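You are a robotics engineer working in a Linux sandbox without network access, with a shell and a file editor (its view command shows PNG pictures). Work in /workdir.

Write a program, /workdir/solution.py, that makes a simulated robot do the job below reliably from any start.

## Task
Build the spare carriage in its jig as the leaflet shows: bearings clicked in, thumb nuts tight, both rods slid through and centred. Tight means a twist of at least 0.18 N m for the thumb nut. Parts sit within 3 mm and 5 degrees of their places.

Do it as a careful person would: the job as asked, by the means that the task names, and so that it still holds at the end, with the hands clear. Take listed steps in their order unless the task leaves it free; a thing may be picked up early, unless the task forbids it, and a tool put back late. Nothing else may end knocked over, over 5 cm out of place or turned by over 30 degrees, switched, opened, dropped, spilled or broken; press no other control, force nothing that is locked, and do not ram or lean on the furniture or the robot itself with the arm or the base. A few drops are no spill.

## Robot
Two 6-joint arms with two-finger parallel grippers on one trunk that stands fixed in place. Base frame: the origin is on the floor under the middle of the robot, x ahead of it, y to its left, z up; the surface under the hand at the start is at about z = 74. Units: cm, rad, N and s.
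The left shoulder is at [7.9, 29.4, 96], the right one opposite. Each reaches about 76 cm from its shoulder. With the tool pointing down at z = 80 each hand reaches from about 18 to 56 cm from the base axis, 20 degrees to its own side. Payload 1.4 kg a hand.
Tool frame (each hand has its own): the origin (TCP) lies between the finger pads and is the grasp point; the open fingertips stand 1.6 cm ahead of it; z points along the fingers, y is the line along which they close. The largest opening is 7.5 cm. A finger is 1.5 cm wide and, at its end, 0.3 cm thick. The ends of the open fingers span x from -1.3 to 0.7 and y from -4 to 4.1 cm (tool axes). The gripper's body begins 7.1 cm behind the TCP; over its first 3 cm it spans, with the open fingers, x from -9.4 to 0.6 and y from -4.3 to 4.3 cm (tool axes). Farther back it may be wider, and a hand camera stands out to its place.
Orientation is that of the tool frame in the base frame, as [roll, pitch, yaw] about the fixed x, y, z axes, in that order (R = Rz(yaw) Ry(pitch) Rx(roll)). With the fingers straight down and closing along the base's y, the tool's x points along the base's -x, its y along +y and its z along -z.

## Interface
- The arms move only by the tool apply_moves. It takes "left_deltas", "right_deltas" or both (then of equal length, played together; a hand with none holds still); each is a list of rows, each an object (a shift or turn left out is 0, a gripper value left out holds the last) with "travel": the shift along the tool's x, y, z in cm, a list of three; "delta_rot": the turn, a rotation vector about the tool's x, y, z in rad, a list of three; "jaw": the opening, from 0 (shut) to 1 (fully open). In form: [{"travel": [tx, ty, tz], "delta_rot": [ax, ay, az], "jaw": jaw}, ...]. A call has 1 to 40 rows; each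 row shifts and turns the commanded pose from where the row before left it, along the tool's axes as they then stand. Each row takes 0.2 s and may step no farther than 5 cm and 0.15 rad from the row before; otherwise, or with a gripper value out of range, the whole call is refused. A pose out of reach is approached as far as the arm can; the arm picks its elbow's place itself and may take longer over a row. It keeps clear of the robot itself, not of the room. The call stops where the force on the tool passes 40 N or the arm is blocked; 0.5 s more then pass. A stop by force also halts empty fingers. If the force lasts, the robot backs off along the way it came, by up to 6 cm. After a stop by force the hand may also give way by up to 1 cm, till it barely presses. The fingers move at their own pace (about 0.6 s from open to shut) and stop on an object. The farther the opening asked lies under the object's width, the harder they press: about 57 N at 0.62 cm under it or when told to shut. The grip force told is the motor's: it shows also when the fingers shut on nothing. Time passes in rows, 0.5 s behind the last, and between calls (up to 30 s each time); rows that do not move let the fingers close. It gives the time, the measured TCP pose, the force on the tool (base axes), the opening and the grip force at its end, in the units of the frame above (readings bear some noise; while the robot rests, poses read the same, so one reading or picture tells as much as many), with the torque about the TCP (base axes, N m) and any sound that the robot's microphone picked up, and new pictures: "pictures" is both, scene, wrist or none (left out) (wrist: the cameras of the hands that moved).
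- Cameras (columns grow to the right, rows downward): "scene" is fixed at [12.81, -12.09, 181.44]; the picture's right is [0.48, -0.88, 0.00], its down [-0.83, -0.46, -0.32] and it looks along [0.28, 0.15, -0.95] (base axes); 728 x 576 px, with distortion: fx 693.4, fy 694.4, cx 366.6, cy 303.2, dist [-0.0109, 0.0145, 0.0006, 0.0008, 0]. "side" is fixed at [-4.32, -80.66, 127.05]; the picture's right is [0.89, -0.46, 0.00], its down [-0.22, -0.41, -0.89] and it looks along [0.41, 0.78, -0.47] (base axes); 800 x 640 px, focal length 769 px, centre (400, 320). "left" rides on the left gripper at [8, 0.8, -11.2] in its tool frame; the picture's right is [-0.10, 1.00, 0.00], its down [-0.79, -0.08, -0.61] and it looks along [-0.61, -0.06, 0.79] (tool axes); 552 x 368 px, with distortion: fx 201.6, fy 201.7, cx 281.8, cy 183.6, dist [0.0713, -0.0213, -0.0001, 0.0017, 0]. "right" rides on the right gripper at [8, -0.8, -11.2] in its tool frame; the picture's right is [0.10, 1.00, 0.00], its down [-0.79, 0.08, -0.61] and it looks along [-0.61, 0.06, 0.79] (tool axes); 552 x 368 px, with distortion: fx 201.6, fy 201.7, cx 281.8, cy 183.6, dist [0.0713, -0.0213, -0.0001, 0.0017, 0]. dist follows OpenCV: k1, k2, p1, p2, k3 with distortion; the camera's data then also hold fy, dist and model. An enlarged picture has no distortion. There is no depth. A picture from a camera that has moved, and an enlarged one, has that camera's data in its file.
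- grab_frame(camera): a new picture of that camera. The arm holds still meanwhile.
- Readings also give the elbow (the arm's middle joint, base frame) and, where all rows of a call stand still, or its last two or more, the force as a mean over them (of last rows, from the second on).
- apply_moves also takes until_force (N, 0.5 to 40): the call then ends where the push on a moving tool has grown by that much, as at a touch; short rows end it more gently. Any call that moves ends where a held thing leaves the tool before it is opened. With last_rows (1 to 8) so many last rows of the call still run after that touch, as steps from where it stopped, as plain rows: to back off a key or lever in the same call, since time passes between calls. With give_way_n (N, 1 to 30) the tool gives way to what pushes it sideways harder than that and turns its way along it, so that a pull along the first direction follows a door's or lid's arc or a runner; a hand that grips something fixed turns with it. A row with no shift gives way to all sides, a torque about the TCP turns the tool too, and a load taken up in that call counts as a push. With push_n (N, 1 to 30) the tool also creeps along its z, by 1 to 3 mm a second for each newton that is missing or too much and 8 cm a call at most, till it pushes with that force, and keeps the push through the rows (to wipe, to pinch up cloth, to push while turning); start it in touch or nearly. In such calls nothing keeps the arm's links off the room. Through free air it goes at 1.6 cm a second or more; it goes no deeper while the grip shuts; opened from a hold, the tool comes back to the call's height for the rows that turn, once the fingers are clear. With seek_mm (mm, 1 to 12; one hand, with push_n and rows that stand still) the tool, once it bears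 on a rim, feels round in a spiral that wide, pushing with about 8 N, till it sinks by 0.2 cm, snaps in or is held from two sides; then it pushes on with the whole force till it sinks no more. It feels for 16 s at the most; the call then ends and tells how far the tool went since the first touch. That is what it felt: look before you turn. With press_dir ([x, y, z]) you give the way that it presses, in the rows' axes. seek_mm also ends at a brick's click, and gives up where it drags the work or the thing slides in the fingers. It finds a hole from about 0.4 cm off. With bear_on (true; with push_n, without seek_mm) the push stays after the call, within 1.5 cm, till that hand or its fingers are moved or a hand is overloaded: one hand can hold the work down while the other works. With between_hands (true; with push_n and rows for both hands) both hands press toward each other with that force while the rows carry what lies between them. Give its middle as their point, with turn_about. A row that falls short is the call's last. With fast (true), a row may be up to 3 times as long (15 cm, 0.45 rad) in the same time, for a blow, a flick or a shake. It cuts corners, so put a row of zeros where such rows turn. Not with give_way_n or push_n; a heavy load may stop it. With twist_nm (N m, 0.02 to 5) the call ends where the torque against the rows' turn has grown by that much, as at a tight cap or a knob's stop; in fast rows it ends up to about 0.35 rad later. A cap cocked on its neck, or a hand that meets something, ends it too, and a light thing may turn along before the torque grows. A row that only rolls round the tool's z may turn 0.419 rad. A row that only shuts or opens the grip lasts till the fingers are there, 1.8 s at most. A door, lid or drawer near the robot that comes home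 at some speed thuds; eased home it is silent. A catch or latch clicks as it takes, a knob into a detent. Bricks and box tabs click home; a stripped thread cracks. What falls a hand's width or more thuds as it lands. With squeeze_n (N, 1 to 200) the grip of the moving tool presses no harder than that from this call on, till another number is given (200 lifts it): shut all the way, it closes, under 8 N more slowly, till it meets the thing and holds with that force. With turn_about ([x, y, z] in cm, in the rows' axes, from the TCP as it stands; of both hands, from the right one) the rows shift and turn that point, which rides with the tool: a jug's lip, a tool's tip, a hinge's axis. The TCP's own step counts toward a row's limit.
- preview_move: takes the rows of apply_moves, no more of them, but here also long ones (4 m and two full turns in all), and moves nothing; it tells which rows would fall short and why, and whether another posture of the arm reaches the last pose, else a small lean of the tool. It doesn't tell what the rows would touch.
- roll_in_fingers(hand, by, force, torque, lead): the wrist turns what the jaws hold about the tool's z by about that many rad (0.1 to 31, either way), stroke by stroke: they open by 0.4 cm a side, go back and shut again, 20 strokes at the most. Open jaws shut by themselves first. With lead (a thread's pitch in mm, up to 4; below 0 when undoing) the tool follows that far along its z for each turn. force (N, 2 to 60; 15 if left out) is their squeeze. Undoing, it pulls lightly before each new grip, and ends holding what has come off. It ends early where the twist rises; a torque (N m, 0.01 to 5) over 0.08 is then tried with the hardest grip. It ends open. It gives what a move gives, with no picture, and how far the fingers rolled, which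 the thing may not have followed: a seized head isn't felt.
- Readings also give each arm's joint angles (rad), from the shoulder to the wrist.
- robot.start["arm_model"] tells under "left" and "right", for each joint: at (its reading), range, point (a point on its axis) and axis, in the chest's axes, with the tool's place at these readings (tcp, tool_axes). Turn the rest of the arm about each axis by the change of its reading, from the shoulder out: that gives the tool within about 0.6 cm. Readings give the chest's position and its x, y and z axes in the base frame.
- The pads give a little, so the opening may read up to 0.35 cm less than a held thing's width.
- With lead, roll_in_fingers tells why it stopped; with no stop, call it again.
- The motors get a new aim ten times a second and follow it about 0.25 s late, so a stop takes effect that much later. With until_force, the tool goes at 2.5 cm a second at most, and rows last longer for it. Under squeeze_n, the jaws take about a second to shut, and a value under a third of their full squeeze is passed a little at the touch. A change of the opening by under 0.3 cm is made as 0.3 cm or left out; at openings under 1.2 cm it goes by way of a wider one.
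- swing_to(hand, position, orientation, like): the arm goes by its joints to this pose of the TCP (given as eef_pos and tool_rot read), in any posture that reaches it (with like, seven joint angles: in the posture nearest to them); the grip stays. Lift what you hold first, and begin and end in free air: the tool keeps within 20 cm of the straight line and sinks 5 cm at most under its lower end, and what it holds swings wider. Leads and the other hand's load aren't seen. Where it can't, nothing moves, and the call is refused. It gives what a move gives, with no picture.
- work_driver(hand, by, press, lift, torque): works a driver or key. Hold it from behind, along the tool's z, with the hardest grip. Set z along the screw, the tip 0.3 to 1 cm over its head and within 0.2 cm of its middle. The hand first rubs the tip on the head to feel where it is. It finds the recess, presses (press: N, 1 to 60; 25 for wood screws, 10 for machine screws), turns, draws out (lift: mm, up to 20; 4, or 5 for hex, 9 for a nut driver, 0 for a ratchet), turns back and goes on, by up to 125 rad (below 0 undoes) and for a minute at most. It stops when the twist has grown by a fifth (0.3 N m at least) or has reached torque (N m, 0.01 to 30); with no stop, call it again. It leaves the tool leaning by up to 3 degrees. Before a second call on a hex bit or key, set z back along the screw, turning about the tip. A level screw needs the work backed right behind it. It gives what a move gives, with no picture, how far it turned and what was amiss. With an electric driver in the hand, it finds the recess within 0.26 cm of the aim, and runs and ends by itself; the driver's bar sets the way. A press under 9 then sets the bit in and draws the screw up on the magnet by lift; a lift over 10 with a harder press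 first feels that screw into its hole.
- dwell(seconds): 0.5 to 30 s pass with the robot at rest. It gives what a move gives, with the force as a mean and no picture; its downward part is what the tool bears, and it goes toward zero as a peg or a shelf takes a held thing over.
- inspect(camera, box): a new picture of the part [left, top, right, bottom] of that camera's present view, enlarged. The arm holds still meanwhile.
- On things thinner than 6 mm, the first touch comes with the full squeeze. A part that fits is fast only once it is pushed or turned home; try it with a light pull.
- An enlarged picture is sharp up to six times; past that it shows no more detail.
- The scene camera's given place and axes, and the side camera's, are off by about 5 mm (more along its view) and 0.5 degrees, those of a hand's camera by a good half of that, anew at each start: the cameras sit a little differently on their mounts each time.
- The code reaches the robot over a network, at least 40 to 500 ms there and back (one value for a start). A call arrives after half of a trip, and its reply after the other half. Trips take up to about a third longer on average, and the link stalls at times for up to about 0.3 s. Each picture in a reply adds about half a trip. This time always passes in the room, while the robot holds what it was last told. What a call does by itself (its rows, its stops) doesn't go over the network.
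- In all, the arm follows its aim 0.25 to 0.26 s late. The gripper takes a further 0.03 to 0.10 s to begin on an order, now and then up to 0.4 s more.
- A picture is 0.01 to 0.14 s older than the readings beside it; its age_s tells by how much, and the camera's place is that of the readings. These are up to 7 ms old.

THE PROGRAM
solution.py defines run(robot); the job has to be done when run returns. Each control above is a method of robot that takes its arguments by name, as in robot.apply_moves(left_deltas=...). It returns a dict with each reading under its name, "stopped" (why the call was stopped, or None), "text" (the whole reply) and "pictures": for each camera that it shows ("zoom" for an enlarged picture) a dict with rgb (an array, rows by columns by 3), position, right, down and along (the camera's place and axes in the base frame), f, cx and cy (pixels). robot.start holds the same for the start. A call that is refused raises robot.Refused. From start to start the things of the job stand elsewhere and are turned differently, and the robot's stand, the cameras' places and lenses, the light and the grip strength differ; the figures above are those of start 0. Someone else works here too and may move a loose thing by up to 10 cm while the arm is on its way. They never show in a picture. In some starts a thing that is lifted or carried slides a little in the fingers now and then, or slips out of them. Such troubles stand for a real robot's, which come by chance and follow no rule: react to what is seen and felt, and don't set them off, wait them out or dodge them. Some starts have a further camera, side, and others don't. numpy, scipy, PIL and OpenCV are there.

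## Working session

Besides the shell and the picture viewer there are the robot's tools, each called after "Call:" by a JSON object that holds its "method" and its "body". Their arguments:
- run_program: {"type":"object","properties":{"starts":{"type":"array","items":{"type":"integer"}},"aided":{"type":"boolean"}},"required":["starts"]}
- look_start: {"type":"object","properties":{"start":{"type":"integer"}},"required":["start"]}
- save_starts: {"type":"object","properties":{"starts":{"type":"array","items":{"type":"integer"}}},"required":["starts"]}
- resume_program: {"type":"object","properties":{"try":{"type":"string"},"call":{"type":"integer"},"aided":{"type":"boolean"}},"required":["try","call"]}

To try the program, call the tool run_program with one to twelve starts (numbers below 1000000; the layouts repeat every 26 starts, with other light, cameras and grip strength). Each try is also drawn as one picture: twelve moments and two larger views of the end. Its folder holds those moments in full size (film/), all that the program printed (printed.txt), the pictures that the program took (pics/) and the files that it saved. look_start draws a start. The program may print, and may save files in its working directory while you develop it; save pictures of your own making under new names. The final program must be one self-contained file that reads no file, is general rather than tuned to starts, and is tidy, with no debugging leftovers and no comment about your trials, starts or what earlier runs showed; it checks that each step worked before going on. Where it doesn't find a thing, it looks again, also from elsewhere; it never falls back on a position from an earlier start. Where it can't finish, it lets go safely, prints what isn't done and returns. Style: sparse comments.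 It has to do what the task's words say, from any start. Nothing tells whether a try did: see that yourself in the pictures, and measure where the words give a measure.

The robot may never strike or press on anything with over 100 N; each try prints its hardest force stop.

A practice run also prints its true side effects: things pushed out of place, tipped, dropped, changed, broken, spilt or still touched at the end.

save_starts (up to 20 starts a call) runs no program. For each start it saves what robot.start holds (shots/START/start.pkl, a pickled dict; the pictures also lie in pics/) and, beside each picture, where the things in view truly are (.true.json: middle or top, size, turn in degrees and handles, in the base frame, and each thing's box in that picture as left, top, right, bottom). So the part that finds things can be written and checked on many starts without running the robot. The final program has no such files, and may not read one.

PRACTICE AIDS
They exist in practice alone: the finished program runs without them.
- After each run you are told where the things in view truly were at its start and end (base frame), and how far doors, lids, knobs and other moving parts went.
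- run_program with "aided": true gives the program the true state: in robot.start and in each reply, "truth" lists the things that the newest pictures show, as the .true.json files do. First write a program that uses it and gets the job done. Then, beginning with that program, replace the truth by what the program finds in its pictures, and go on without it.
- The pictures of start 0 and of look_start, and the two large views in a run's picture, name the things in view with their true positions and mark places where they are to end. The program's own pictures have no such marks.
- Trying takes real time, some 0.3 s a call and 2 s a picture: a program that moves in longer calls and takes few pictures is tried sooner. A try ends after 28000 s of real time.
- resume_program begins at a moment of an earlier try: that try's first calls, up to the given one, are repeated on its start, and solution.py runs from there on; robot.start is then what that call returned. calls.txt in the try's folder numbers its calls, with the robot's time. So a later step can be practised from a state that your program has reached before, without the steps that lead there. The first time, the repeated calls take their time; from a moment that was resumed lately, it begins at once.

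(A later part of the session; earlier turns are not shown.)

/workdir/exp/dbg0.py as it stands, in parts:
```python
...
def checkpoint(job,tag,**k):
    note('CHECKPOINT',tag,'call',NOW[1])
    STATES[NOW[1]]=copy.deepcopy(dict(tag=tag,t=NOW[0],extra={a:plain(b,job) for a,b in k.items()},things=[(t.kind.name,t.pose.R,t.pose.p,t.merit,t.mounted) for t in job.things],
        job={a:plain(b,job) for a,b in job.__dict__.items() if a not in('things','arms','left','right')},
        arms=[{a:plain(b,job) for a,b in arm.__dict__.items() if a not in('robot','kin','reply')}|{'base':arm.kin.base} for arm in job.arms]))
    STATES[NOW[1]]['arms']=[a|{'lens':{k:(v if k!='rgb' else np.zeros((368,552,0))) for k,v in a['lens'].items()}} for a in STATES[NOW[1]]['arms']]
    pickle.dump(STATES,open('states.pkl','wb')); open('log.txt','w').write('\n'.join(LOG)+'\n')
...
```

```bash
cd /workdir && cat src/i_job.py
```

```text
# ---------------------------------------------------------------- building

# The leaflet's steps, in the carriage's axes.
STEPS = ([(BEARING, Pose(ALONG, clip)) for clip in CLIPS]
         + [(IDLER, Pose(p=[x, y, 1.0])) for x, y, _ in PINS]
         + [(SPACER, Pose(p=[x, y, 1.0])) for x, y, _ in STUDS]
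         + [(COVER, Pose(p=[0, 0, 2.25]))]
         + [(NUT, Pose(p=[x, y, 3.15])) for x, y, _ in STUDS]
         + [(ROD, Pose(ALONG, [x, 0, 1.05])) for x in (4.2, -4.2)])
TIGHT = 0.38         # N m as read: the twist asked for, the wrist's friction and a margin
FIRM = 0.22          # N m as read: more than a running nut takes
FEED = vec(-12.6, -11.4, -10.2, -9.2, -8.3, -7.4, -ROD_SHORT)
PRESS_POINT = vec(0.3, 0, 2.27)      # the middle of a bearing under the shut fingertips


def offset(arm, line):
    """How far along a line the held rod's middle is."""
    return ((arm.pose() @ arm.hold).p - line.p) @ line.R[:, 2]


class Job(Fetcher):
    def aligned(self, arm, seat, play=0.04):
        """The tool's pose with the held thing at its seat, turned no more than that needs."""
        if arm.held.kind is not COVER:
            spin = twist(seat, arm.pose() @ arm.hold)[3:] @ seat.R[:, 2]
            seat = seat.turned(np.clip(spin, -play, play) * seat.R[:, 2])
        return seat @ arm.hold.inv()

    def register(self, arm, guide):
        """Measures the held thing and the carriage from where the hand stands; guide: the points that matter."""
        kind, held = arm.held.kind, (arm.pose() @ arm.hold)(arm.held.kind.points * 1.15)
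        close = arm.look_at(guide if kind is ROD else np.vstack([held, guide]), kind.zoom)
        self.measure_held(arm, close)
        self.anchor(arm, close)

    def line_up(self, arm, seat):
        """Brings the held thing just above its guide; gives the tool's pose with the thing seated."""
        entry = ENTRY[arm.held.kind]
        for _ in range(3):
            self.register(arm, footprint(seat.p + (entry - 1) * UP, 1.2, 0.6))
            tool = self.aligned(arm, seat)
            miss = arm.miss(tool.moved(entry * UP), arm.hold.p)
            note('line up', miss)  #DBG
            if norm(miss[:2]) < 0.35:
                break
            if miss[2] > -0.3:
                self.rise(arm, miss[2] + 1.2, 0.5)
            arm.move(tool.moved((entry + 1.2) * UP), 0.5)
        arm.move(tool.moved((entry + 0.5) * UP), 0.5)
        return tool

    def hover(self, arm, seat):
        entry = ENTRY[arm.held.kind]
        self.travel(arm, seat.moved((3.5 + max(entry, 1.6)) * UP) @ arm.hold.inv())
        self.sight(arm)
        self.measure_held(arm)
        arm.move(self.aligned(arm, seat).moved((entry + 1.6) * UP), 1.0)

    def lay_in(self, arm, seat):
        """Lowers a bearing onto its clip; where it stands on the clip's end, tries anew."""
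        self.hover(arm, seat)
        for more in (True, True, False):
            tool = self.line_up(arm, seat)
            arm.settle(tool.moved(0.9 * UP), arm.hold.p, 0.08)
            arm.move(tool.moved(0.45 * UP), 0.3, free=False)
            arm.settle(tool.moved(0.45 * UP), arm.hold.p, 0.12, 2)
            arm.move(tool, 0.3, free=False)
            miss = arm.miss(tool, arm.hold.p)
            note('on clip', miss)  #DBG
            if miss[2] > (-0.3 if more else -0.7) and norm(miss[:2]) < (0.25 if more else 0.6):
                return True
            arm.move(tool.moved(1.4 * UP), 0.5, free=False)
        self.rise(arm, 3, 1.0)
        if self.seen_at(arm, BEARING, seat, (0, 0.2)):
            self.things.append(Thing(BEARING, seat, 2))
        return False

    def feel_in(self, arm, mouth, point, way, along, span, depth):
        """Rubs a point of the held thing to and fro over its guide's mouth; tells whether it sinks in."""
        stops, lead = [-arm.miss(mouth, point)], 0.15
        sign = math.copysign(1, stops[0] @ along)
        for aside in (0, 0, 0.1, -0.1, 0.2, -0.2, None):
            here, sinks, sign = stops[-1], np.array(stops) @ way, -sign
            note('  feel', aside, float(sinks[-1]), float(here @ along), float(here @ cross(way, along)), 'lead', float(lead), arm.reply[arm.side + '_ft_force'])  #DBG
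            if sinks[-1] > min(depth, sinks.min() + 0.8 * depth):
                return norm(cross(here, way)) < (0.47 if arm.held.kind is NUT else 0.55)
            if aside is None:
                return arm.held.kind is NUT and sinks[-1] > 0.1 and np.ptp(np.array(stops[-3:]) @ along) < 0.2
            goal = sign * (span + lead) * along + aside * cross(way, along) + sinks[-1] * way
            path = np.linspace(here, goal, 2 + int(norm(goal - here) / 0.12))[1:]
            arm.glide([arm.solve(mouth.moved(shift))[0] for shift in path], 3.0 * way, push=True)
            stops.append(-arm.miss(mouth, point))
            lead = np.clip(lead + 0.8 * (span - sign * stops[-1] @ along), 0, 0.6)

    def slip_on(self, arm, seat):
        """Lowers a bored thing over its pin or studs."""
        self.hover(arm, seat)
        kind, entry = arm.held.kind, ENTRY[arm.held.kind]
        out = unit((seat.p - arm.kin.base) * (1, 1, 0))
        for yaw in (0, 0.015, -0.015):
            tool = self.line_up(arm, seat).turned(yaw * UP, seat.p)
            foot, mouth = arm.hold.p - arm.pose().R[2] * kind.half, tool.moved(entry * UP)
            arm.settle(mouth.moved(0.3 * UP), foot, 0.05)
            note('lined', arm.miss(mouth.moved(0.3 * UP), foot))  #DBG
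            arm.move(mouth.moved(-0.8 * UP), 0.25, free=False)
            if self.feel_in(arm, mouth, foot, -UP, out, 0.28, 0.33):
                if kind is NUT:
                    self.turn(arm, seat.p, -0.9)
                    arm.press(0 * UP, 2)
                else:
                    arm.move(Pose(arm.pose().R, vec(*arm.pose().p[:2], tool.p[2] + 0.1)), 0.5, free=False)
                    note('down', arm.miss(tool, foot))  #DBG
                return True
            arm.press(0 * UP, 2)
            arm.move(arm.pose().moved(1.2 * UP), 0.5, free=False)
        self.rise(arm, 3, 1.0)
        return False

    def thread(self, arm, seat):
        """Slides the held rod through the first bearing and into the second."""
        axis, tip = seat.R[:, 2], lambda: arm.hold(10 * UP)
        at = lambda depth: self.aligned(arm, seat).moved((depth - ENTRY[ROD]) * axis)
        self.travel(arm, seat.moved(-(ENTRY[ROD] + 3) * axis + 5 * UP) @ arm.hold.inv())
        self.sight(arm)
        self.measure_held(arm)
        arm.move(arm.reachable(at(-3)), 1.0)
        for up in (0, 0, 0.2, -0.2, 0.4):
            for _ in range(3):
                arm.move(at(-1.4), 0.6)
                self.register(arm, footprint(seat.p - 5.3 * axis, 1.6))
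                note('line up', arm.miss(at(-1.4), tip()), twist(arm.pose(), at(-1.4))[3:] * 57)  #DBG
                if norm(arm.miss(at(-1.4), tip())) < 0.5:
                    break
            mouth = at(0).moved(up * UP)
            arm.move(mouth.moved(-0.6 * axis), 0.4)
            arm.settle(mouth.moved(-0.5 * axis), tip(), 0.05)
            note('lined', up, arm.miss(mouth.moved(-0.5 * axis), tip()))  #DBG
            arm.move(mouth.moved(1.2 * axis), 0.3, free=False)
            if self.feel_in(arm, mouth, tip(), axis, UP, 0.3, 0.75) and self.feed(arm, seat):
                return True
            arm.press(0 * UP, 2)
            arm.move(arm.pose().moved((arm.miss(mouth, tip()) @ axis - 1.2) * axis), 0.5, free=False)
        arm.move(arm.reachable(at(-3)), 0.6)
        self.rise(arm, 4, 1.0)
        return False

    def pivot(self, arm, line):
        """Corrects the hand's place, and takes it that the held rod points through the first bearing."""
        self.anchor(arm)
        rod = arm.pose() @ arm.hold
        grip = rod(rod.inv()(arm.pose()(TIP)) * UP)
        arm.hold = arm.pose().inv() @ rod.turned(swing(rod.R[:, 2], unit(line(-3.6 * UP) - grip)), grip)

    def shove(self, arm, line, goal, lift, stir=0.0, learn=False):
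        """Moves the held rod along a line to this offset, its tip circling by stir (rad); tells whether it got near."""
        axis, start, tool = line.R[:, 2], offset(arm, line), self.aligned(arm, line, 0.08).moved(lift * UP)
        at = lambda share, spin: tool.moved((start + share * (goal - start)) * axis).turned(share * spin * axis, line.p)

        def bother(spin):
            """A joint that has to turn back makes the hand dip; a little spin about the rod can spare it that."""
            q, spare = arm.solve(at(1, spin))
            return ((q - arm.links()) * arm.way < -GRAIN) @ vec(1, 2, 2, 0.4, 0.4, 0.1) + 30 * abs(spin) + 5 * (spare < 0.15)

        spin, rows, goals = min(np.arange(-3, 4) * 0.007, key=bother), 22 if stir else 6, []
        for i in range(1, rows + 1):
            share, sway = min(1, i / 6), stir * ramp(min(i - 3, rows - i), 0, 4) * level(0.6 * i)
            turn = sway[0] * UP + min(sway[1], 0.6 * sway[1]) * cross(axis, UP)
            goals.append(arm.solve(at(share ** 2 * (3 - 2 * share), spin).turned(turn, line(-3.6 * UP)))[0])
        drag, arm.calls, arm.load = arm.drag.copy(), 0, np.zeros(6)
        with contextlib.suppress(Setback):
            arm.glide(goals, free=learn)
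        short = abs(goal - offset(arm, line))
        note('fed', float(offset(arm, line)), 'to', float(goal), 'spin %.3f' % spin, 'stir %.3f' % stir, -arm.miss(self.aligned(arm, line, 1).moved(offset(arm, line) * axis), TIP), np.round(arm.aim - arm.q, 3).tolist(), arm.heard)  #DBG
        if short > 0.5:
            arm.drag = drag
        return short < 0.7

    def feed(self, arm, line):
        """Slides the held rod on into the second bearing; where it sticks, draws back and stirs it, and at last draws it out."""
        drag, through = arm.drag.copy(), False
        for stir in (0, 0, 0.012, 0.024, 0.024):
            self.pivot(arm, line)
            for goal in FEED[FEED > offset(arm, line) + 0.4]:
                through = self.shove(arm, line, goal, 0.1, stir, not stir)
                if not through:
                    break
                if goal in FEED[[2, 4]]:
                    self.pivot(arm, line)
            if through:
                break
            self.shove(arm, line, max(offset(arm, line) - 1.2, FEED[0] - 1), 0.1, learn=True)
        for goal in [] if through else FEED[FEED < offset(arm, line)][::-1]:
            self.shove(arm, line, goal - 0.6, 0.1, learn=True)
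        arm.drag = drag
        arm.press(0 * UP, 2)
        return through

    def bring(self, kind, place):
        """Fetches a thing, puts it on its guide and lets go; gives it, or None if it didn't go on."""
        arm, seat = self.fetch(kind, place)
        if not arm:
            return self.lodged(kind, place)
        checkpoint(self, 'held', arm=arm.side, seat=seat)  #DBG
        if not {BEARING: self.lay_in, ROD: self.thread}.get(kind, self.slip_on)(arm, seat):
            self.set_down(arm, place)
            return None
        return self.let_go(arm)

    def lose(self, thing):
        """Forgets a thing that isn't where it was put, and looks for it close by."""
        self.things.remove(thing)
        self.look_around(self.busy, thing.pose.p, 8)

    def check(self, thing, place):
        """Looks whether a thing has slid down to its seat."""
        for enough in (0.6, 0.5, 0.42):
            self.sight(self.busy)
            seen = self.seen_at(self.busy, thing.kind, place, (0, 0.5, 1.0), enough)
            if seen and seen.p[2] < place.p[2] + 0.4:
                return True
            self.rise(self.busy, 1.5)
        if seen:
            thing.pose = seen
        else:
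            self.lose(thing)
        return False

    def pressings(self, bearing, place):
        """Unlike ways to set the shut fingertips on a bearing, the best first."""
        room, choices, ways = self.room(bearing), [], []
        for arm, yaw, tilt in itertools.product(self.arms, (0, -15, 15, -30, 30), TILTS[TILTS > 0]):
            R = self.jig.R @ tool_axes(yaw * RAD, tilt)
            tool = Pose(R, place.p - R @ PRESS_POINT)
            ease = room.ease(arm, tool, (0.0,), lift=2.5)
            if ease is not None:
                far = norm(place.p - arm.kin.base)
                choices.append((ease - 0.5 * tilt - 0.01 * abs(yaw) - 0.5 * (arm is not self.busy) - 0.2 * max(0, far - 54), arm, tool))
        for _, arm, tool in sorted(choices, key=lambda c: -c[0]):
            if all(arm is not other or tool.gap(pose)[1] > 0.4 for other, pose in ways):
                ways.append((arm, tool))
        return ways

    def press_home(self, arm, tool):
        """Presses ever harder till a snap is heard; tells whether the fingertips met anything."""
        note('click', arm.side, math.degrees(math.acos(-tool.R[2, 2])), float(norm(tool(PRESS_POINT) - arm.kin.base)))  #DBG
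        self.travel(arm, tool.moved(3.5 * UP), 0.0)
        self.sight(arm)
        arm.move(tool.moved(0.8 * UP))
        arm.settle(tool.moved(0.7 * UP), PRESS_POINT, 0.1, 3)
        arm.move(tool.moved(0.1 * UP), 0.3, free=False)
        met = True
        with contextlib.suppress(Setback):
            for force in (6, 14, 16, 18, 20, 22, 24, 26):
                arm.press(arm.easiest(force), 3)
                note('press', force, arm.heard, arm.miss(tool, PRESS_POINT), arm.reply[arm.side + '_ft_force'], arm.aim - arm.q)  #DBG
                met = arm.miss(tool, PRESS_POINT)[2] < 1.0
                if self.heard("snap") or not met:
                    break
        arm.press(0 * UP, 3)
        self.rise(arm, 4)
        return met

    def click(self, bearing, place):
        """Presses home a bearing that lies level on its clip."""
        for arm, tool in (3 * self.pressings(bearing, place))[:3]:
            seen = self.seen_at(self.busy, BEARING, place, (0, 0.4))
            bearing.pose = seen or place
            if self.heard("snap") or seen and (abs(seen.R[2, 2]) > 0.075 or norm((seen.p - place.p)[:2]) > 0.4):
                break
            met = self.press_home(arm, tool)
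            if self.heard("snap"):
                break
            if not met:
                self.lose(bearing)
                break
        return self.heard("snap")

    def reseat(self, rod):
        """Presses a rod's bearings home again, if one was heard to leave its clip."""
        if not self.heard("pop"):
            return
        self.listen()
        bearings = [t for t in self.things if t.kind is BEARING and t.mounted and norm(rod.pose.inv()(t.pose.p)[:2]) < 1.5]
        bearings.sort(key=lambda t: norm(t.pose.p - rod.pose.p))
        for way, bearing in itertools.product((0, 1), bearings):
            for arm, tool in self.pressings(bearing, bearing.pose)[way:way + 1]:
                self.press_home(arm, tool)
                if self.heard("snap"):
                    return
        print("A bearing was heard to pop; it has been pressed down again, but did not click.")

    def turning(self, room, arm, centres):
        """The tilt and the range of headings that give the longest clockwise stroke on a nut."""
        out = centres[0] - arm.kin.base
        headings, choices = math.atan2(out[1], out[0]) + np.arange(100, -101, -10) * RAD, []
        for tilt in np.arange(0, 46, 5) * RAD:
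            free = [all(room.ease(arm, nut_grip(c, heading, tilt), (3.6,), 0.25, 2, 1.3) is not None for c in centres)
                    for heading in headings]
            runs, n = ndimage.label(free)
            for k in range(n):
                span = headings[runs == k + 1]
                choices.append((span[0] - span[-1] - 1.5 * tilt, arm, tilt, span[0], span[-1]))
        return best(choices)

    def turn(self, arm, centre, angle):
        """Turns the gripped nut about its stud, bearing down on it all the while; tells whether it then resists."""
        start, resists = arm.pose(), True
        with contextlib.suppress(Setback):
            arm.glide(arm.arc(start, angle, centre), -3.0 * UP, push=True)
            resists = arm.reply[arm.side + "_moment"][2] > FIRM
        note('turn', float(angle), resists, 'did', twist(start, arm.pose())[3:], 'at', arm.pose()(start.inv()(centre)) - centre, arm.reply[arm.side + '_moment'], float(arm.width))  #DBG
        return resists

    def tighten(self, arm, centre):
        """Turns the gripped nut on in small steps; tells whether it then bears the full twist."""
        start, twists = arm.pose(), []
        for step in range(1, 15):
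            with contextlib.suppress(Setback):
                arm.glide([arm.solve(start.turned(-0.04 * step * UP, centre))[0]], -2.0 * UP, push=True)
            twists.append(arm.reply[arm.side + "_moment"][2])
            if np.sum(np.array(twists) > TIGHT) == 3 or step > 3 and max(twists[-2:]) < FIRM:
                break
        note('tighten', np.array(twists))  #DBG
        return np.sum(np.array(twists) > TIGHT) >= 2

    def close_on(self, arm, tool):
        for _ in range(3):
            if arm.pose().gap(tool)[0] > 0.6:
                arm.move(tool, 0.5)
            arm.settle(tool, TIP, 0.15, 2)
            if norm(arm.miss(tool, TIP)) < 0.3:
                break
            arm.resume()
        arm.shut(45)
        note('regrip', arm.miss(tool, TIP), float(arm.width))  #DBG

    def screw_down(self, nut, place):
        """Runs a nut down its stud, stroke by stroke, and tightens it."""
        room = self.room(nut, *self.loose(CARRIAGE))
        plans = [self.turning(room, a, [place.p, place.p + 0.6 * UP]) for a in self.arms]
        if not any(plans):
            raise Stuck("the nut can't be turned")
        _, arm, tilt, first, last = best([(p[0] + 0.4 * (p[1] is self.busy), *p[1:]) for p in plans if p])
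        note('strokes', arm.side, math.degrees(tilt), math.degrees(first), math.degrees(last))  #DBG
        height, near, misses = min(nut.pose.p[2] - place.p[2], 0.7), False, 0
        self.travel(arm, nut_grip(place.p, first, tilt).moved(4 * UP), 3.8)
        self.sight(arm)
        arm.move(nut_grip(place.p, first, tilt).moved(2 * UP))
        for _ in range(math.ceil(75 / (first - last))):
            seen = self.seen_at(arm, NUT, place, (height, height + 0.3, height - 0.3))
            height = np.clip(seen.p[2] - place.p[2] if seen else height - 0.02 * (first - last), 0, 1.2)
            nut.pose = place.moved(height * UP)
            self.close_on(arm, nut_grip(nut.pose.p, first, tilt))
            misses = misses + 1 if arm.width < 2 else 0
            tight = not misses and near and self.tighten(arm, nut.pose.p)
            heading = lambda: (first + last) / 2 + twist(nut_grip(nut.pose.p, (first + last) / 2, tilt), arm.pose())[5]
            if not misses and not tight:
                near = self.turn(arm, nut.pose.p, last - heading()) or height < 0.15
            arm.press(0 * UP, 2)
            arm.open(3.8)
            if tight or misses > (1 if seen else 0):
                self.rise(arm, 4, 1.0)
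                if not tight and not seen:
                    self.lose(nut)
                return tight
            now = heading()
            arm.glide(arm.arc(nut_grip(nut.pose.p, now, tilt), first - now, nut.pose.p))
        raise Stuck("a nut does not get tight")

    def shift_rod(self, rod, place):
        """Takes a rod in the bearings by one end and slides it to the middle."""
        room, choices, stroke = self.room(rod), [], place.p - rod.pose.p
        for arm, grip in itertools.product(self.arms, rod_grips(rod, (5, 20, 35), (18.4,))):
            eases = []
            for share in np.linspace(0, 1, 2 + int(norm(stroke) / 1.5)):
                eases.append(room.ease(arm, grip.tool.moved(share * stroke), (2.2, 0.8), lift=2.5))
                if eases[-1] is None:
                    break
            else:
                choices.append((min(eases) - 0.3 * grip.cost + 0.5 * (arm is self.busy), arm, grip.tool))
        if not choices:
            raise Stuck("a rod's end can't be reached")
        _, arm, tool = best(choices)
        note('shift', arm.side, tool.R[:, 2], stroke)  #DBG
        self.travel(arm, tool.moved(3.5 * UP), 2.2)
        self.sight(arm)
        arm.move(tool.moved(1.8 * UP))
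        arm.settle(tool.moved(1.7 * UP), TIP, 0.12, 3)
        arm.move(tool, 0.5, free=False)
        self.sight(arm)
        arm.settle(tool, TIP, 0.12, 3)
        note('at grip', arm.miss(tool, TIP))  #DBG
        arm.shut(30)
        note('shut', float(arm.width))  #DBG
        if arm.width > 0.4:
            line = Pose(about(place.R[:, 2] * np.sign(place.R[:, 2] @ (rod.pose.p - tool.p))), place.p)
            arm.held, arm.gripped, arm.hold = rod, arm.width, arm.pose().inv() @ Pose(line.R, rod.pose.p)
            lag = 0.1
            for _ in range(16):
                rest = -offset(arm, line)
                if abs(rest) < 0.07:
                    break
                step = math.copysign(min(abs(rest) + lag, 1.3), rest)
                self.shove(arm, line, step - rest, -0.05)
                made = (offset(arm, line) + rest) * np.sign(step)
                lag = np.clip(abs(step) - made, 0, 1) if made < abs(rest) else 0.7 * lag
            arm.press(0 * UP, 2)
            self.let_go(arm, 1.0)
        self.rise(arm, 4, 1.0)

    def rod_ends(self, arm, pose, span):
        """How far those ends of a rod in the bearings that are seen clearly lie from this pose."""
        shifts = []
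        for end in (-1, 1):
            pic = arm.look_at(footprint(pose(10 * end * UP), span + 0.6))
            others = [pic.hand, (STAND + self.assembly(), pic.pose.inv() @ self.jig)]
            shift, clearness = rod_end([pic], pic.pose.inv() @ pose, others, end, span)
            note('  end', end, span, float(shift), float(clearness))  #DBG
            shifts += [shift] * bool(clearness > 32 / span ** 2 and abs(shift) < span - 0.1)
        return shifts

    def rod_offset(self, place, guess):
        """How far along its axis a rod in the bearings is seen from centred, or None."""
        arm, looks = self.busy, 0
        for tilt, height in ((15, 6.5), (25, 9), (35, 7), (20, 7.5), (10, 10), (45, 9), (5, 8), (30, 11)):
            view = arm.reachable(Pose(self.jig.R @ tool_axes(0, tilt * RAD), place.p + height * UP))
            if arm.solve(view)[1] > 0.05:
                self.travel(arm, view, 0.0)
                self.sight(arm)
                looks += 1
                shifts = self.rod_ends(arm, place @ Pose(p=guess * UP), 2.0)
                if len(shifts) == 2 and np.ptp(shifts) < 0.5 or len(shifts) == 1 and looks > 2:
                    return guess + np.mean(shifts)
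                if not shifts:
                    guess += np.mean(self.rod_ends(arm, place @ Pose(p=guess * UP), 8.0) or [-guess])
        return None

    def centre(self, rod, place):
        """Slides a rod through its bearings till both ends stand out alike."""
        believed = lambda: (rod.pose.p - place.p) @ place.R[:, 2]
        off = believed()
        for _ in range(5):
            rod.pose = place @ Pose(p=off * UP)
            self.reseat(rod)
            self.shift_rod(rod, place)
            self.reseat(rod)
            off = self.rod_offset(place, believed())
            note('offset', off)  #DBG
            if off is None:
                self.things.remove(rod)
                return False
            if abs(off) < 0.16:
                break
        if abs(off) > 0.3:
            raise Stuck("a rod could not be centred")
        return True

    def mount(self, kind, place):
        finish, thing = {BEARING: self.click, NUT: self.screw_down, ROD: self.centre}.get(kind, self.check), None
        stopped = False
        self.listen()
        for _ in range(10):
            try:
                if stopped:
                    stopped = False
                    self.recover()
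                thing = thing or self.bring(kind, place)
                if thing:
                    self.rise(self.busy, 4, 1.0)
                    checkpoint(self, 'let go', thing=thing)  #DBG
                    if finish(thing, place):
                        thing.pose, thing.mounted = place, True
                        return
                    note('NOT DONE', kind.name)  #DBG
                thing = None
            except Setback as setback:
                note('SETBACK', str(setback))  #DBG
                stopped = True
        raise Stuck("the " + kind.name + " could not be put in")

    def build(self):
        self.survey()
        for kind, pose in STEPS:
            self.mount(kind, self.jig @ pose)
        self.park(self.busy)

    def give_up(self):
        """Sets down what a hand holds, and takes the hands away."""
        if self.busy:
            self.recover()
            if self.busy.held:
                self.set_down(self.busy, self.jig)
            self.park(self.busy)


def run(robot):
    job = Job(robot)
    try:
        job.build()
    except (Stuck, Setback, robot.Refused) as trouble:
        lacking = ", ".join(f"{job.lacking(kind)} x {kind.name}" for kind in COUNTS if job.lacking(kind))
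        print(f"Stopped: {trouble}. Not in place: {lacking or 'nothing'}.")
        with contextlib.suppress(Stuck, Setback, robot.Refused):
            job.give_up()
```

```bash
cd /workdir && cat src/d_arm.py
```

```text
# ---------------------------------------------------------------- one arm

GAINS = vec(80, 80, 80, 10, 10, 10)                       # N m per rad
DRAG = vec(0.005, 0.028, 0.018, 0.023, 0.017, 0.014)      # how far friction holds a joint back
SLACK = vec(3.0, 2.2, 0.4, 0.9, 3.3, 2.1) / 1000          # play between a motor and its link
GRAIN = vec(0.6, 0.8, 1.0, 1.2, 1.5, 3.0) / 1000          # smaller steps are not made
JITTER = 0.08                                             # cm by which each command comes out differently
# What the motors' readings miss (joint offsets, sag under weight, the stand's place): mean and spread.
USUAL = np.r_[np.zeros(6), -0.008, -0.003, -0.016, 0, np.zeros(3)]
UNKNOWN = np.r_[0.03, 0.025, 0.025, 0.04, 0.04, 0.05, 0.005, 0.005, 0.006, 0.006, 2.0, 2.0, 0.7]
JOINTS = np.arange(6)
SPARE = 0.55                                              # cm of reach; a straighter elbow misreads forces


class Setback(Exception):
    """A step went wrong and has to be tried anew."""


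class Stuck(Exception):
    """The job can't be carried on."""


def twist(a, b):
    """The shift and turn that take pose a to pose b."""
    return np.r_[b.p - a.p, rotvec(b.R @ a.R.T)]


class Arm:
    """Commands joint angles through the tool's rows, ahead of the joints by their friction."""

    def __init__(self, robot, side):
        self.robot, self.side, self.sign = robot, side, 1 if side == "left" else -1
        points = robot.start["arm_model"][side]["point"]
        self.kin = Kinematics(side, vec(*points[0][:2], points[1][2]) + np.round(robot.start["chest position"], 1))
        self.q, self.play = np.delete(robot.start[side + "_joint angles"], 2), np.zeros(6)
        self.heard = ""
        self.read(robot.start)
        self.lens = robot.start["pictures"][side]
        first = Picture(self.lens)
        self.mount = self.eye = self.reading.inv() @ first.pose
        self.looks, self.tint = 1, table_tint(first, vec(-0.16, -0.2))
        self.errors, self.spread, self.trim = USUAL, np.diag(UNKNOWN ** 2), Pose()
        self.drag = np.array([DRAG, 0 * DRAG, -DRAG])
        self.jaw, self.held, self.hold, self.gripped = OPENING, None, Pose(), 0.0
        self.resume()

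    def read(self, reply):
        self.reading = Pose(Rotation.from_euler("xyz", reply[self.side + "_tool_rot"]).as_matrix(),
                            reply[self.side + "_eef_pos"])
        self.follow(self.sharpen(np.delete(reply[self.side + "_joint angles"], 2), self.reading, 0.035, 0.0018))
        self.width, self.stopped = reply[self.side + "_grip_width"], reply["stopped"]
        self.reply = reply
        self.heard += reply.get("heard") or ""

    def sharpen(self, q, pose, shift, turn):
        J, W = self.kin.jacobian(q), stiffness(shift, turn)
        return q + np.linalg.solve(J.T @ W @ J + np.eye(6) / 0.002 ** 2, J.T @ W @ twist(self.kin.forward(q), pose))

    def follow(self, q):
        self.q, self.play = q, np.clip(self.play + q - self.q, -SLACK, SLACK)

    def links(self):
        return self.q - self.play

    def resume(self):
        """Commands the arm to where it stands; the errors of the calls since then add up."""
        self.aim, here = self.q.copy(), self.kin.forward(self.q)
        with contextlib.suppress(self.robot.Refused):
            self.read(self.robot.swing_to(hand=self.side, position=here.p.tolist(),
                                          orientation=Rotation.from_matrix(here.R).as_euler("xyz").tolist()))
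        self.way, self.load, self.calls = np.zeros(6, int), np.zeros(6), 0

    def bend(self, q, errors):
        pose, points, axes = self.kin.chain(q)
        masses = np.array([points[2], points[3], pose([-4.4, 0, -12])])
        levers = [(masses[min(j - 1, 2):] - points[j]).sum(0) for j in range(1, 5)]
        weight = [a[0] * r[1] - a[1] * r[0] for a, r in zip(axes[1:5], levers)]
        return errors[:6] + np.r_[0, errors[6:10] * weight / vec(60, 40, 12, 5), 0]

    def model(self, q, errors):
        return self.kin.forward(q + self.bend(q, errors)).moved(errors[10:])

    def pose(self, q=None):
        return self.trim @ self.model(self.links() if q is None else q, self.errors)

    def solve(self, pose):
        """Link angles at which the tool has this pose, and the room left to the arm's limits."""
        bent, reach = self.kin.inverse((self.trim.inv() @ pose).moved(-self.errors[10:]))
        if reach < 0:
            return bent, reach
        q = bent - self.bend(bent, self.errors)
        straight = (UPPER + FORE) * (1 - math.cos(max(0.0, q[2] - ELBOW_SET) / 2))
        return q, min(reach, straight, 10 * float(np.min(np.minimum(q - LIMITS[:, 0], LIMITS[:, 1] - q))) - 0.3)

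    def reachable(self, pose, margin=SPARE):
        """The pose, drawn toward the shoulder as far as the arm needs."""
        for _ in range(40):
            q, spare = self.solve(pose)
            if spare > margin or q[2] > 0.7:
                break
            pose = pose.moved(min(0.5, margin - spare + 0.05) * unit((self.kin.base - pose.p) * (1, 1, 0)))
        return pose

    def rehold(self, pose):
        """Notes how the held thing lies in the fingers; a round one keeps its spin."""
        round_one = Pose(rot(swing(self.hold.R[:, 2], pose.R[:, 2])) @ self.hold.R, pose.p)
        self.hold = pose if self.held.kind is COVER else round_one

    def holds(self):
        return self.width > self.gripped - 0.45

    def split(self, a, b):
        """The way between two sets of joint angles, in steps that a row may take."""
        shift, turn = self.kin.forward(a).gap(self.kin.forward(b))
        if shift < 4.8 and turn < 0.145 and np.abs(b - a).max() < 0.3:
            return [b]
        return self.split(a, (a + b) / 2) + self.split((a + b) / 2, b)

    def send(self, aims, **options):
        """Runs through these commanded joint angles, a row for each."""
        aims = np.clip(aims, LIMITS[:, 0] + vec(0, 0, ELBOW_SET, 0, 0, 0) + 0.005, LIMITS[:, 1] - 0.005)
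        steps = [q for a, b in zip([self.aim, *aims], aims) for q in self.split(a, b)]
        for first in range(0, len(steps), 40):
            poses = [self.kin.forward(q) for q in [self.aim] + steps[first:first + 40]]
            rows = [{"travel": d.p.tolist(), "delta_rot": rotvec(d.R).tolist(), "jaw": self.jaw / OPENING}
                    for d in (a.inv() @ b for a, b in zip(poses, poses[1:]))]
            self.read(self.robot.apply_moves(**{self.side + "_deltas": rows}, **options))
            self.aim, stopped, self.calls = steps[first + len(rows) - 1], self.stopped, self.calls + 1
            trace(self, len(rows))  #DBG
            if stopped:
                self.resume()
            if self.held and not self.holds():
                raise Setback("the " + self.held.kind.name + " slipped out")
            if stopped:
                raise Setback(stopped)

    def glide(self, goals, force=None, free=True, rest=1, push=False, **options):
        """Moves the links through these angles, ending with this force (N) on what the tool touches."""
        free = free and force is None and not self.load.any()
        if free and len(goals) > 3 and self.calls > 18:
            self.resume()
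        at, fresh = self.links(), np.zeros(6, bool)
        aim = self.q + (self.drag[0] + self.drag[2]) / 2
        before, load = self.load, np.zeros(6)
        if force is not None:
            load = self.kin.jacobian(goals[-1])[:3].T @ force / 100 / GAINS
        aims, start = [], self.q
        for i, goal in enumerate(goals):
            moves = np.abs(goal - at) > GRAIN
            self.way = np.where(moves, np.sign(goal - at), self.way).astype(int)
            at, fresh = np.where(moves, goal, at), fresh | moves
            aim = np.where(moves, goal + self.way * SLACK + self.drag[1 - self.way, JOINTS], aim)
            if push:
                load = self.kin.jacobian(goal)[:3].T @ force / 100 / GAINS
            aims.append(aim + before + (load - before) * min(1, (i + 1) / (2 if push else len(goals))))
            self.follow(np.where(moves & (np.abs(goal - goals[-1]) > 0.03), goal + self.way * SLACK, self.q))
        self.load = load
        self.send(aims + aims[-1:] * rest, **options)
        if free and fresh.any():
            self.feel(np.flatnonzero(fresh), np.abs(self.q - start) < GRAIN / 2)

    def feel(self, moved, stuck):
        """Learns, from how far the moved joints stayed behind, how much they have to be led."""
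        way, usual = self.way[moved], DRAG[moved]
        surprise = (self.aim - self.q + 0.002 * self.way * stuck)[moved] - self.drag[1 - way, moved]
        if np.abs(surprise).max() > 0.06:
            note('SURPRISE', moved, np.round(surprise, 3).tolist(), self.q)  #DBG
            return self.resume()
        jitter, change = JITTER * np.linalg.pinv(self.kin.jacobian(self.aim))[moved, :3], np.diag((0.3 * usual) ** 2)
        drag = self.drag[1 - way, moved] + change @ np.linalg.solve(1.55 * change + jitter @ jitter.T, surprise)
        bound = np.minimum(usual + 0.002, 0.025)
        self.drag[1 - way, moved] = way * usual + np.clip(drag - way * usual, -bound, bound)

    def press(self, force, rows=4):
        """Presses with this force on what the tool touches, from the posture in which it stands."""
        load = self.kin.jacobian(self.links())[:3].T @ force / 100 / GAINS
        before, aim = self.aim, self.q + load + DRAG * np.clip(load / DRAG, -1, 1)
        self.load = aim - self.q
        self.send([before + (aim - before) * min(1, (i + 1) / rows) for i in range(rows + 1)])

    def easiest(self, force):
        """A push that presses down with this force, leaning as far as it takes to spare the wrist."""
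        J = self.kin.jacobian(self.links())[:3, 3:].T
        lean = np.r_[np.linalg.lstsq(J[:, :2], J[:, 2], rcond=None)[0], 0]
        pushes = [force * (unit(lean) * min(norm(lean), math.tan(skew * RAD)) - UP) for skew in range(12, 36)]
        return next((push for push in pushes if np.abs(J @ push).max() < 85), pushes[-1])

    def sweep(self, a, b, step=3.5):
        """Joint angles from a to b, easing off toward the end."""
        shift, angle = self.kin.forward(a).gap(self.kin.forward(b))
        n = math.ceil(1.4 * max(shift / step, angle / 0.11, np.abs(b - a).max() / 0.15)) + 1
        return [a + (b - a) * s * s * (3 - 2 * s) for s in np.arange(1, n + 1) / n]

    def line(self, a, b, step=1.0):
        """Joint angles along the straight way between two poses."""
        shift, angle = a.gap(b)
        n = max(1, math.ceil(1.3 * max(shift / step, angle / (0.06 * step))))
        return [self.solve(a.toward(b, math.sin(s * math.pi / 2)))[0] for s in np.arange(1, n + 1) / n]

    def arc(self, start, angle, centre):
        """Joint angles that turn the tool from a pose about the upright through a point."""
        pace = np.r_[0.3, 0.7, np.ones(max(0, math.ceil(abs(angle) / 0.13) - 2)), 0.7, 0.3]
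        return [self.solve(start.turned(angle * s * UP, centre))[0] for s in np.cumsum(pace) / pace.sum()]

    def move(self, pose, step=1.0, **options):
        self.glide(self.line(self.pose(), self.reachable(pose, 0.15), step), **options)

    def miss(self, pose, point):
        """What a point of the tool still lacks of its place at this pose."""
        return pose(point) - self.pose()(point)

    def settle(self, pose, point, near=0.035, tries=4):
        """Brings a point of the tool to its place, moving as few joints as will do."""
        for _ in range(tries):
            here, J = self.pose(), self.kin.jacobian(self.links())
            J[:3] += np.cross(J[3:].T, here.R @ point).T
            weight = 1 / vec(0.02, 0.02, 0.04, 0.006, 0.006, 0.006)
            error = np.r_[self.miss(pose, point), rotvec(pose.R @ here.R.T)] * weight
            if norm(error[:3]) < near / 0.02 and norm(error[3:]) < 3:
                return
            J, choices = J * weight[:, None], []
            for used in itertools.product((False, True), repeat=6):
                step = np.linalg.lstsq(J * used, error, rcond=1e-6)[0]
                step *= (np.abs(step) > GRAIN) & (np.abs(step).max() < 0.12)
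                noise = GRAIN * np.where(step * self.way < 0, 2.0, 0.6) * (step != 0)
                choices.append((norm(error - J @ step) ** 2 + norm(J * noise) ** 2, step))
            step = min(choices, key=lambda c: c[0])[1]
            if not step.any():
                return
            self.glide([self.links() + step])

    def open(self, width):
        self.held, self.jaw = None, min(width, OPENING)
        self.send([self.aim])

    def shut(self, force):
        self.jaw = 0.0
        self.send([self.aim] * 2, squeeze_n=force)

    def camera(self):
        return self.pose() @ self.eye

    def box(self, points, zoom):
        """The part of the camera's view that holds these points."""
        lens, local = self.lens, self.camera().inv()(points)
        n = local[:, :2] / np.maximum(local[:, 2:], 1)
        r = np.minimum(np.sum(n * n, 1, keepdims=True), 2.5)
        uv = lens["f"] * n * (1 + lens["dist"][0] * r + lens["dist"][1] * r * r) + [lens["cx"], lens["cy"]]
        size = vec(*lens["rgb"].shape[1::-1])
        lo, hi = np.clip(uv.min(0), 0, size), np.clip(uv.max(0), 0, size)
        half = size / 2 * np.clip(((hi - lo) / size).max(), 1 / zoom, 1)
        middle = np.clip((lo + hi) / 2, half, size - half)
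        return np.r_[middle - half, middle + half]

    def look(self, box):
        reply = self.robot.inspect(camera=self.side, box=np.round(box).astype(int).tolist())
        pic = Picture(reply["pictures"]["zoom"])
        self.heard += reply.get("heard") or ""
        self.looks += 1
        self.mount = self.mount.toward(self.reading.inv() @ pic.pose, 1 / max(self.looks, 12))
        self.follow(self.sharpen(self.q, pic.pose @ self.mount.inv(), 0.008, 0.0004))
        pic.pose, pic.links, pic.tint = self.camera(), self.links(), self.tint
        pic.hand = finger_solids(self.width), self.eye.inv()
        keep(self, pic)  #DBG
        return pic

    def look_at(self, points, zoom=6.0):
        return self.look(self.box(points, zoom))

    def find_fingers(self):
        """Measures where the camera sits on the gripper."""
        solids, nominal = finger_solids(self.width), self.mount.inv()
        pic = self.look_at(self.pose()(np.vstack([s.corners for s in solids[:4]])))
        fit = Fit([pic], solids, slide(pic, solids, nominal, (), 25), stiffness(0.3, 0.003), prior=nominal)
        if fit.support > 0.7:
            self.eye = fit.pose.inv()
        return fit.support > 0.7

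    def expect(self, place):
        """A fixed thing's pose before the camera, its change with the arm's errors, and its spread."""
        seen = lambda errors: (self.model(self.links(), errors) @ self.eye).inv() @ place
        pose = seen(self.errors)
        H = np.array([twist(pose, seen(self.errors + d)) for d in 1e-4 * np.eye(len(UNKNOWN))]).T / 1e-4
        return pose, H, H @ self.spread @ H.T

    def learn(self, place, fit):
        """Corrects the arm's model by a fitted view of a thing whose place is known."""
        noise = np.linalg.inv(fit.information) + np.linalg.inv(stiffness(0.12, 0.003))
        before = self.errors
        for _ in range(2):
            pose, H, spread = self.expect(place)
            gain = self.spread @ H.T @ np.linalg.inv(spread + noise)
            self.errors = before + gain @ (twist(pose, fit.pose) + H @ (self.errors - before))
        self.spread = self.spread - gain @ H @ self.spread

    def anchor(self, place, seen):
        """Trims the model, for moves close by, so that a thing seen at this pose is at its place."""
        self.trim = place @ (self.camera() @ seen).inv() @ self.trim
```

```bash
cd /workdir && sed -i "s/not in('things','arms','left','right')}/not in('things','arms','left','right','bad_grips')}/" exp/dbg0.py && grep -n "bad_grips" exp/dbg0.py src/*.py && cat tools/lg.sh && tools/lg.sh 026_start6247 1000 1200 220
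```

```text
exp/dbg0.py:45:        job={a:plain(b,job) for a,b in job.__dict__.items() if a not in('things','arms','left','right','bad_grips')},
exp/dbg0.py:56:    job.failures=[]; job.bad_grips=[]; job.__dict__.update({a:unplain(b,job) for a,b in S['job'].items()})
src/g_bench.py:24:        self.failures, self.bad_grips = [], []
src/h_fetch.py:93:                    merit -= sum(shift < 2 and turn < 0.45 for shift, turn in map(grip.tool.gap, self.bad_grips))
src/h_fetch.py:141:        self.bad_grips.append(grip.tool)
#!/bin/bash
# lg.sh RUN t0 t1 : the log without clutter
grep -v "travel\|  seen \|part \|text [a-z]* stops so far: [0-9]*$" runs/$1*/log.txt | awk -v a=${2:-0} -v b=${3:-99999} '$1>=a && $1<=b' | cut -c1-${4:-170}
  1000 c549 seen at nut [0.92 0.18 0.92] 100 [-0.2  -0.15  0.16  1.   -0.86  0.24]
  1002 c550 regrip [ 0.02  0.08 -0.08] 2.46
  1007 c551 turn -2.45 False did [-0.   -0.   -2.44] at [-0.05 -0.27 -0.22] [0.14, 0.02, 0.12] 2.46
  1017 c556 seen at nut [0.92 0.18 0.91] 101 [-0.22 -0.1   0.16  0.83 -0.84  0.27]
  1019 c557 regrip [ 0.08  0.02 -0.02] 2.44
  1024 c558 turn -2.45 False did [-0.01  0.01 -2.45] at [-0.12 -0.21 -0.2 ] [0.21, -0.09, 0.14] 2.44
  1033 c562 seen at nut [0.95 0.18 0.94] 101 [-0.21 -0.12  0.13  0.69 -0.81  0.48]
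  1037 c564 regrip [ 0.02 -0.06  0.09] 2.49
  1042 c565 turn -2.44 False did [-0.    0.01 -2.44] at [-0.13 -0.19 -0.17] [0.24, -0.04, 0.1] 2.49
  1050 c569 seen at nut [0.93 0.17 0.93] 101 [-0.2  -0.11  0.05  0.87 -0.85  0.22]
  1052 c570 regrip [-0.01  0.02 -0.07] 2.44
  1057 c574 tighten [0.11 0.11 0.11 0.13]
  1063 c575    text left stopped in row 22 (left hand): the held thing left the tool; the commanded pose is now the measured one
  1063 c576 turn -2.29 True did [-0.04 -0.06 -2.31] at [-0.55 -1.77  0.45] [0.05, -0.01, 0.04] 0.00
  1072 c580 seen at nut [0.83 0.22 0.83] 102 [-0.16 -0.14  0.04  1.07 -1.09  0.12]
  1074 c581 regrip [-0.11 -0.07 -0.15] 2.49
  1081 c586 tighten [0.13 0.35 0.28 0.15 0.16]
  1084 c587    text left stopped in row 9 (left hand): the held thing left the tool; the commanded pose is now the measured one
  1084 c588 turn -2.27 True did [-0.   -0.06 -0.9 ] at [ 1.15 -0.32  0.47] [0.0, 0.02, -0.05] 0.00
  1091 c592 seen at nut [0.78 0.17 0.81] 88 [-0.2  -0.07 -0.02  1.18 -1.02 -0.09]
  1093 c593 regrip [ 0.04 -0.04 -0.09] 2.49
  1101 c599 tighten [0.28 0.32 0.32 0.24 0.2  0.15]
  1106 c600    text left stopped in row 18 (left hand): the held thing left the tool; the commanded pose is now the measured one
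  1106 c601 turn -2.22 True did [-0.02 -0.05 -2.03] at [ 0.07 -1.73  0.17] [0.0, -0.02, 0.04] 0.00
  1115 c605 seen at nut [0.92 0.21 0.45] 103 [-0.09 -0.13  0.05  0.93 -0.86 -0.36]
  1117 c606 regrip [-0.09 -0.05 -0.  ] 2.49
  1124 c612 tighten [0.36 0.41 0.32 0.26 0.21 0.18]
  1130 c613    text left stopped in row 21 (left hand): the held thing left the tool; the commanded pose is now the measured one
  1130 c614 turn -2.22 True did [-0.04 -0.05 -2.25] at [-0.53 -1.74  0.35] [0.0, -0.05, 0.0] 0.00
  1140 c618 seen at nut [0.92 0.2  0.92] 101 [-0.2  -0.1   0.03  0.94 -0.9   0.  ]
  1142 c619 regrip [0.02 0.   0.04] 2.49
  1156 c630 tighten [0.37 0.43 0.38 0.3  0.21 0.25 0.16 0.24 0.34 0.45 0.57]
  1161 c633 CHECKPOINT nut call 633
  1161 c633 plan nut [71.03 31.69 75.45] [-0.84 -0.11  0.53] left margin None merit 4.23 z [ 0.76  0.1  -0.64] y [-0.13  0.99  0.  ]
  1166 c635 plan nut [71.39 31.85 74.65] [ 0. -0.  1.] left margin 1.00 merit 2.40 z [ 0.72  0.13 -0.68] y [-0.17  0.98  0.  ]
  1169 c638 measure nut 0.97 98 [-0.09 -0.07 -0.11] [-0.   -0.01  1.  ]
  1174 c640 at grip [ 0.14 -0.02  0.07]
  1175 c641 shut 2.46 of 2.60
  1178 c643 held nut 0.97 73 1 [-0.23  0.02  0.19 -0.08 -1.37  0.05] w 2.46
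  1178 c643 CHECKPOINT held call 643
  1185 c646 sight left doubt 0.04 sup 0.75 684 [ 0.02  0.07 -0.08 -0.04 -0.34 -0.21]
  1185 c647 held nut 0.99 71 1 [-0.04  0.    0.06 -0.22 -0.13  0.07] w 2.46
  1187 c649 held nut 1.00 72 1 [-0.01 -0.01  0.02  0.02 -0.02 -0.06] w 2.46
  1187 c650 register [0.72] 1498 [ 0.08  0.07 -0.02  0.24 -0.08 -0.05]
  1187 c650 line up [ 0.27 -0.23 -1.1 ]
  1190 c652 held nut 1.00 69 1 [ 0.03  0.   -0.04 -0.15  0.09 -0.08] w 2.46
  1190 c653 register [0.74] 1570 [ 0.04 -0.03  0.05 -0.05 -0.1   0.04]
  1190 c653 line up [ 0.08 -0.02 -0.86]
  1198 c658 lined [-0.05 -0.13  0.03]
  1200 c659   feel 0 0.03 0.48 -0.03 lead 0.15 [0.0, -1.4, 4.0]
```

```bash
cd /workdir && grep -v "travel\|  seen \|text [a-z]* stops so far: [0-9]*$" runs/026_start6261/log.txt | awk '$1<=75' | cut -c1-150 | head -90
```

```text
    10 c9 jig 0.91 479
    13 c11 sight right doubt 0.21 sup 0.91 825 [ 0.25  0.1  -0.06 -0.15 -0.15 -0.  ]
    17 c13 sight right doubt 0.15 sup 0.94 1098 [ 0.03 -0.13 -0.1  -0.07  0.   -0.05]
    21 c15 sight right doubt 0.17 sup 0.91 798 [ 0.18 -0.08  0.04 -0.01 -0.15 -0.01]
    25 c17 sight right doubt 0.19 sup 0.89 911 [ 0.12  0.11 -0.04 -0.1  -0.09  0.06]
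    29 c19 sight right doubt 0.10 sup 0.87 676 [-0.09 -0.11  0.07 -0.07 -0.21 -0.25]
    50 c32 sight left doubt 2.96 sup 0.90 684 [-1.25 -0.2   0.55 -1.03 -0.01 -3.51]
    54 c34 sight left doubt 0.18 sup 0.89 1034 [ 0.1  -0.01 -0.19  0.45  0.3   0.2 ]
    58 c36 sight left doubt 0.22 sup 0.96 915 [-0.06  0.13  0.    0.36  0.15 -0.28]
    62 c38 sight left doubt 0.19 sup 0.86 945 [-0.05 -0.   -0.1   0.28  0.38  0.04]
    66 c40 sight left doubt 0.11 sup 0.96 809 [ 0.02 -0.15  0.01  0.22 -0.13  0.13]
```

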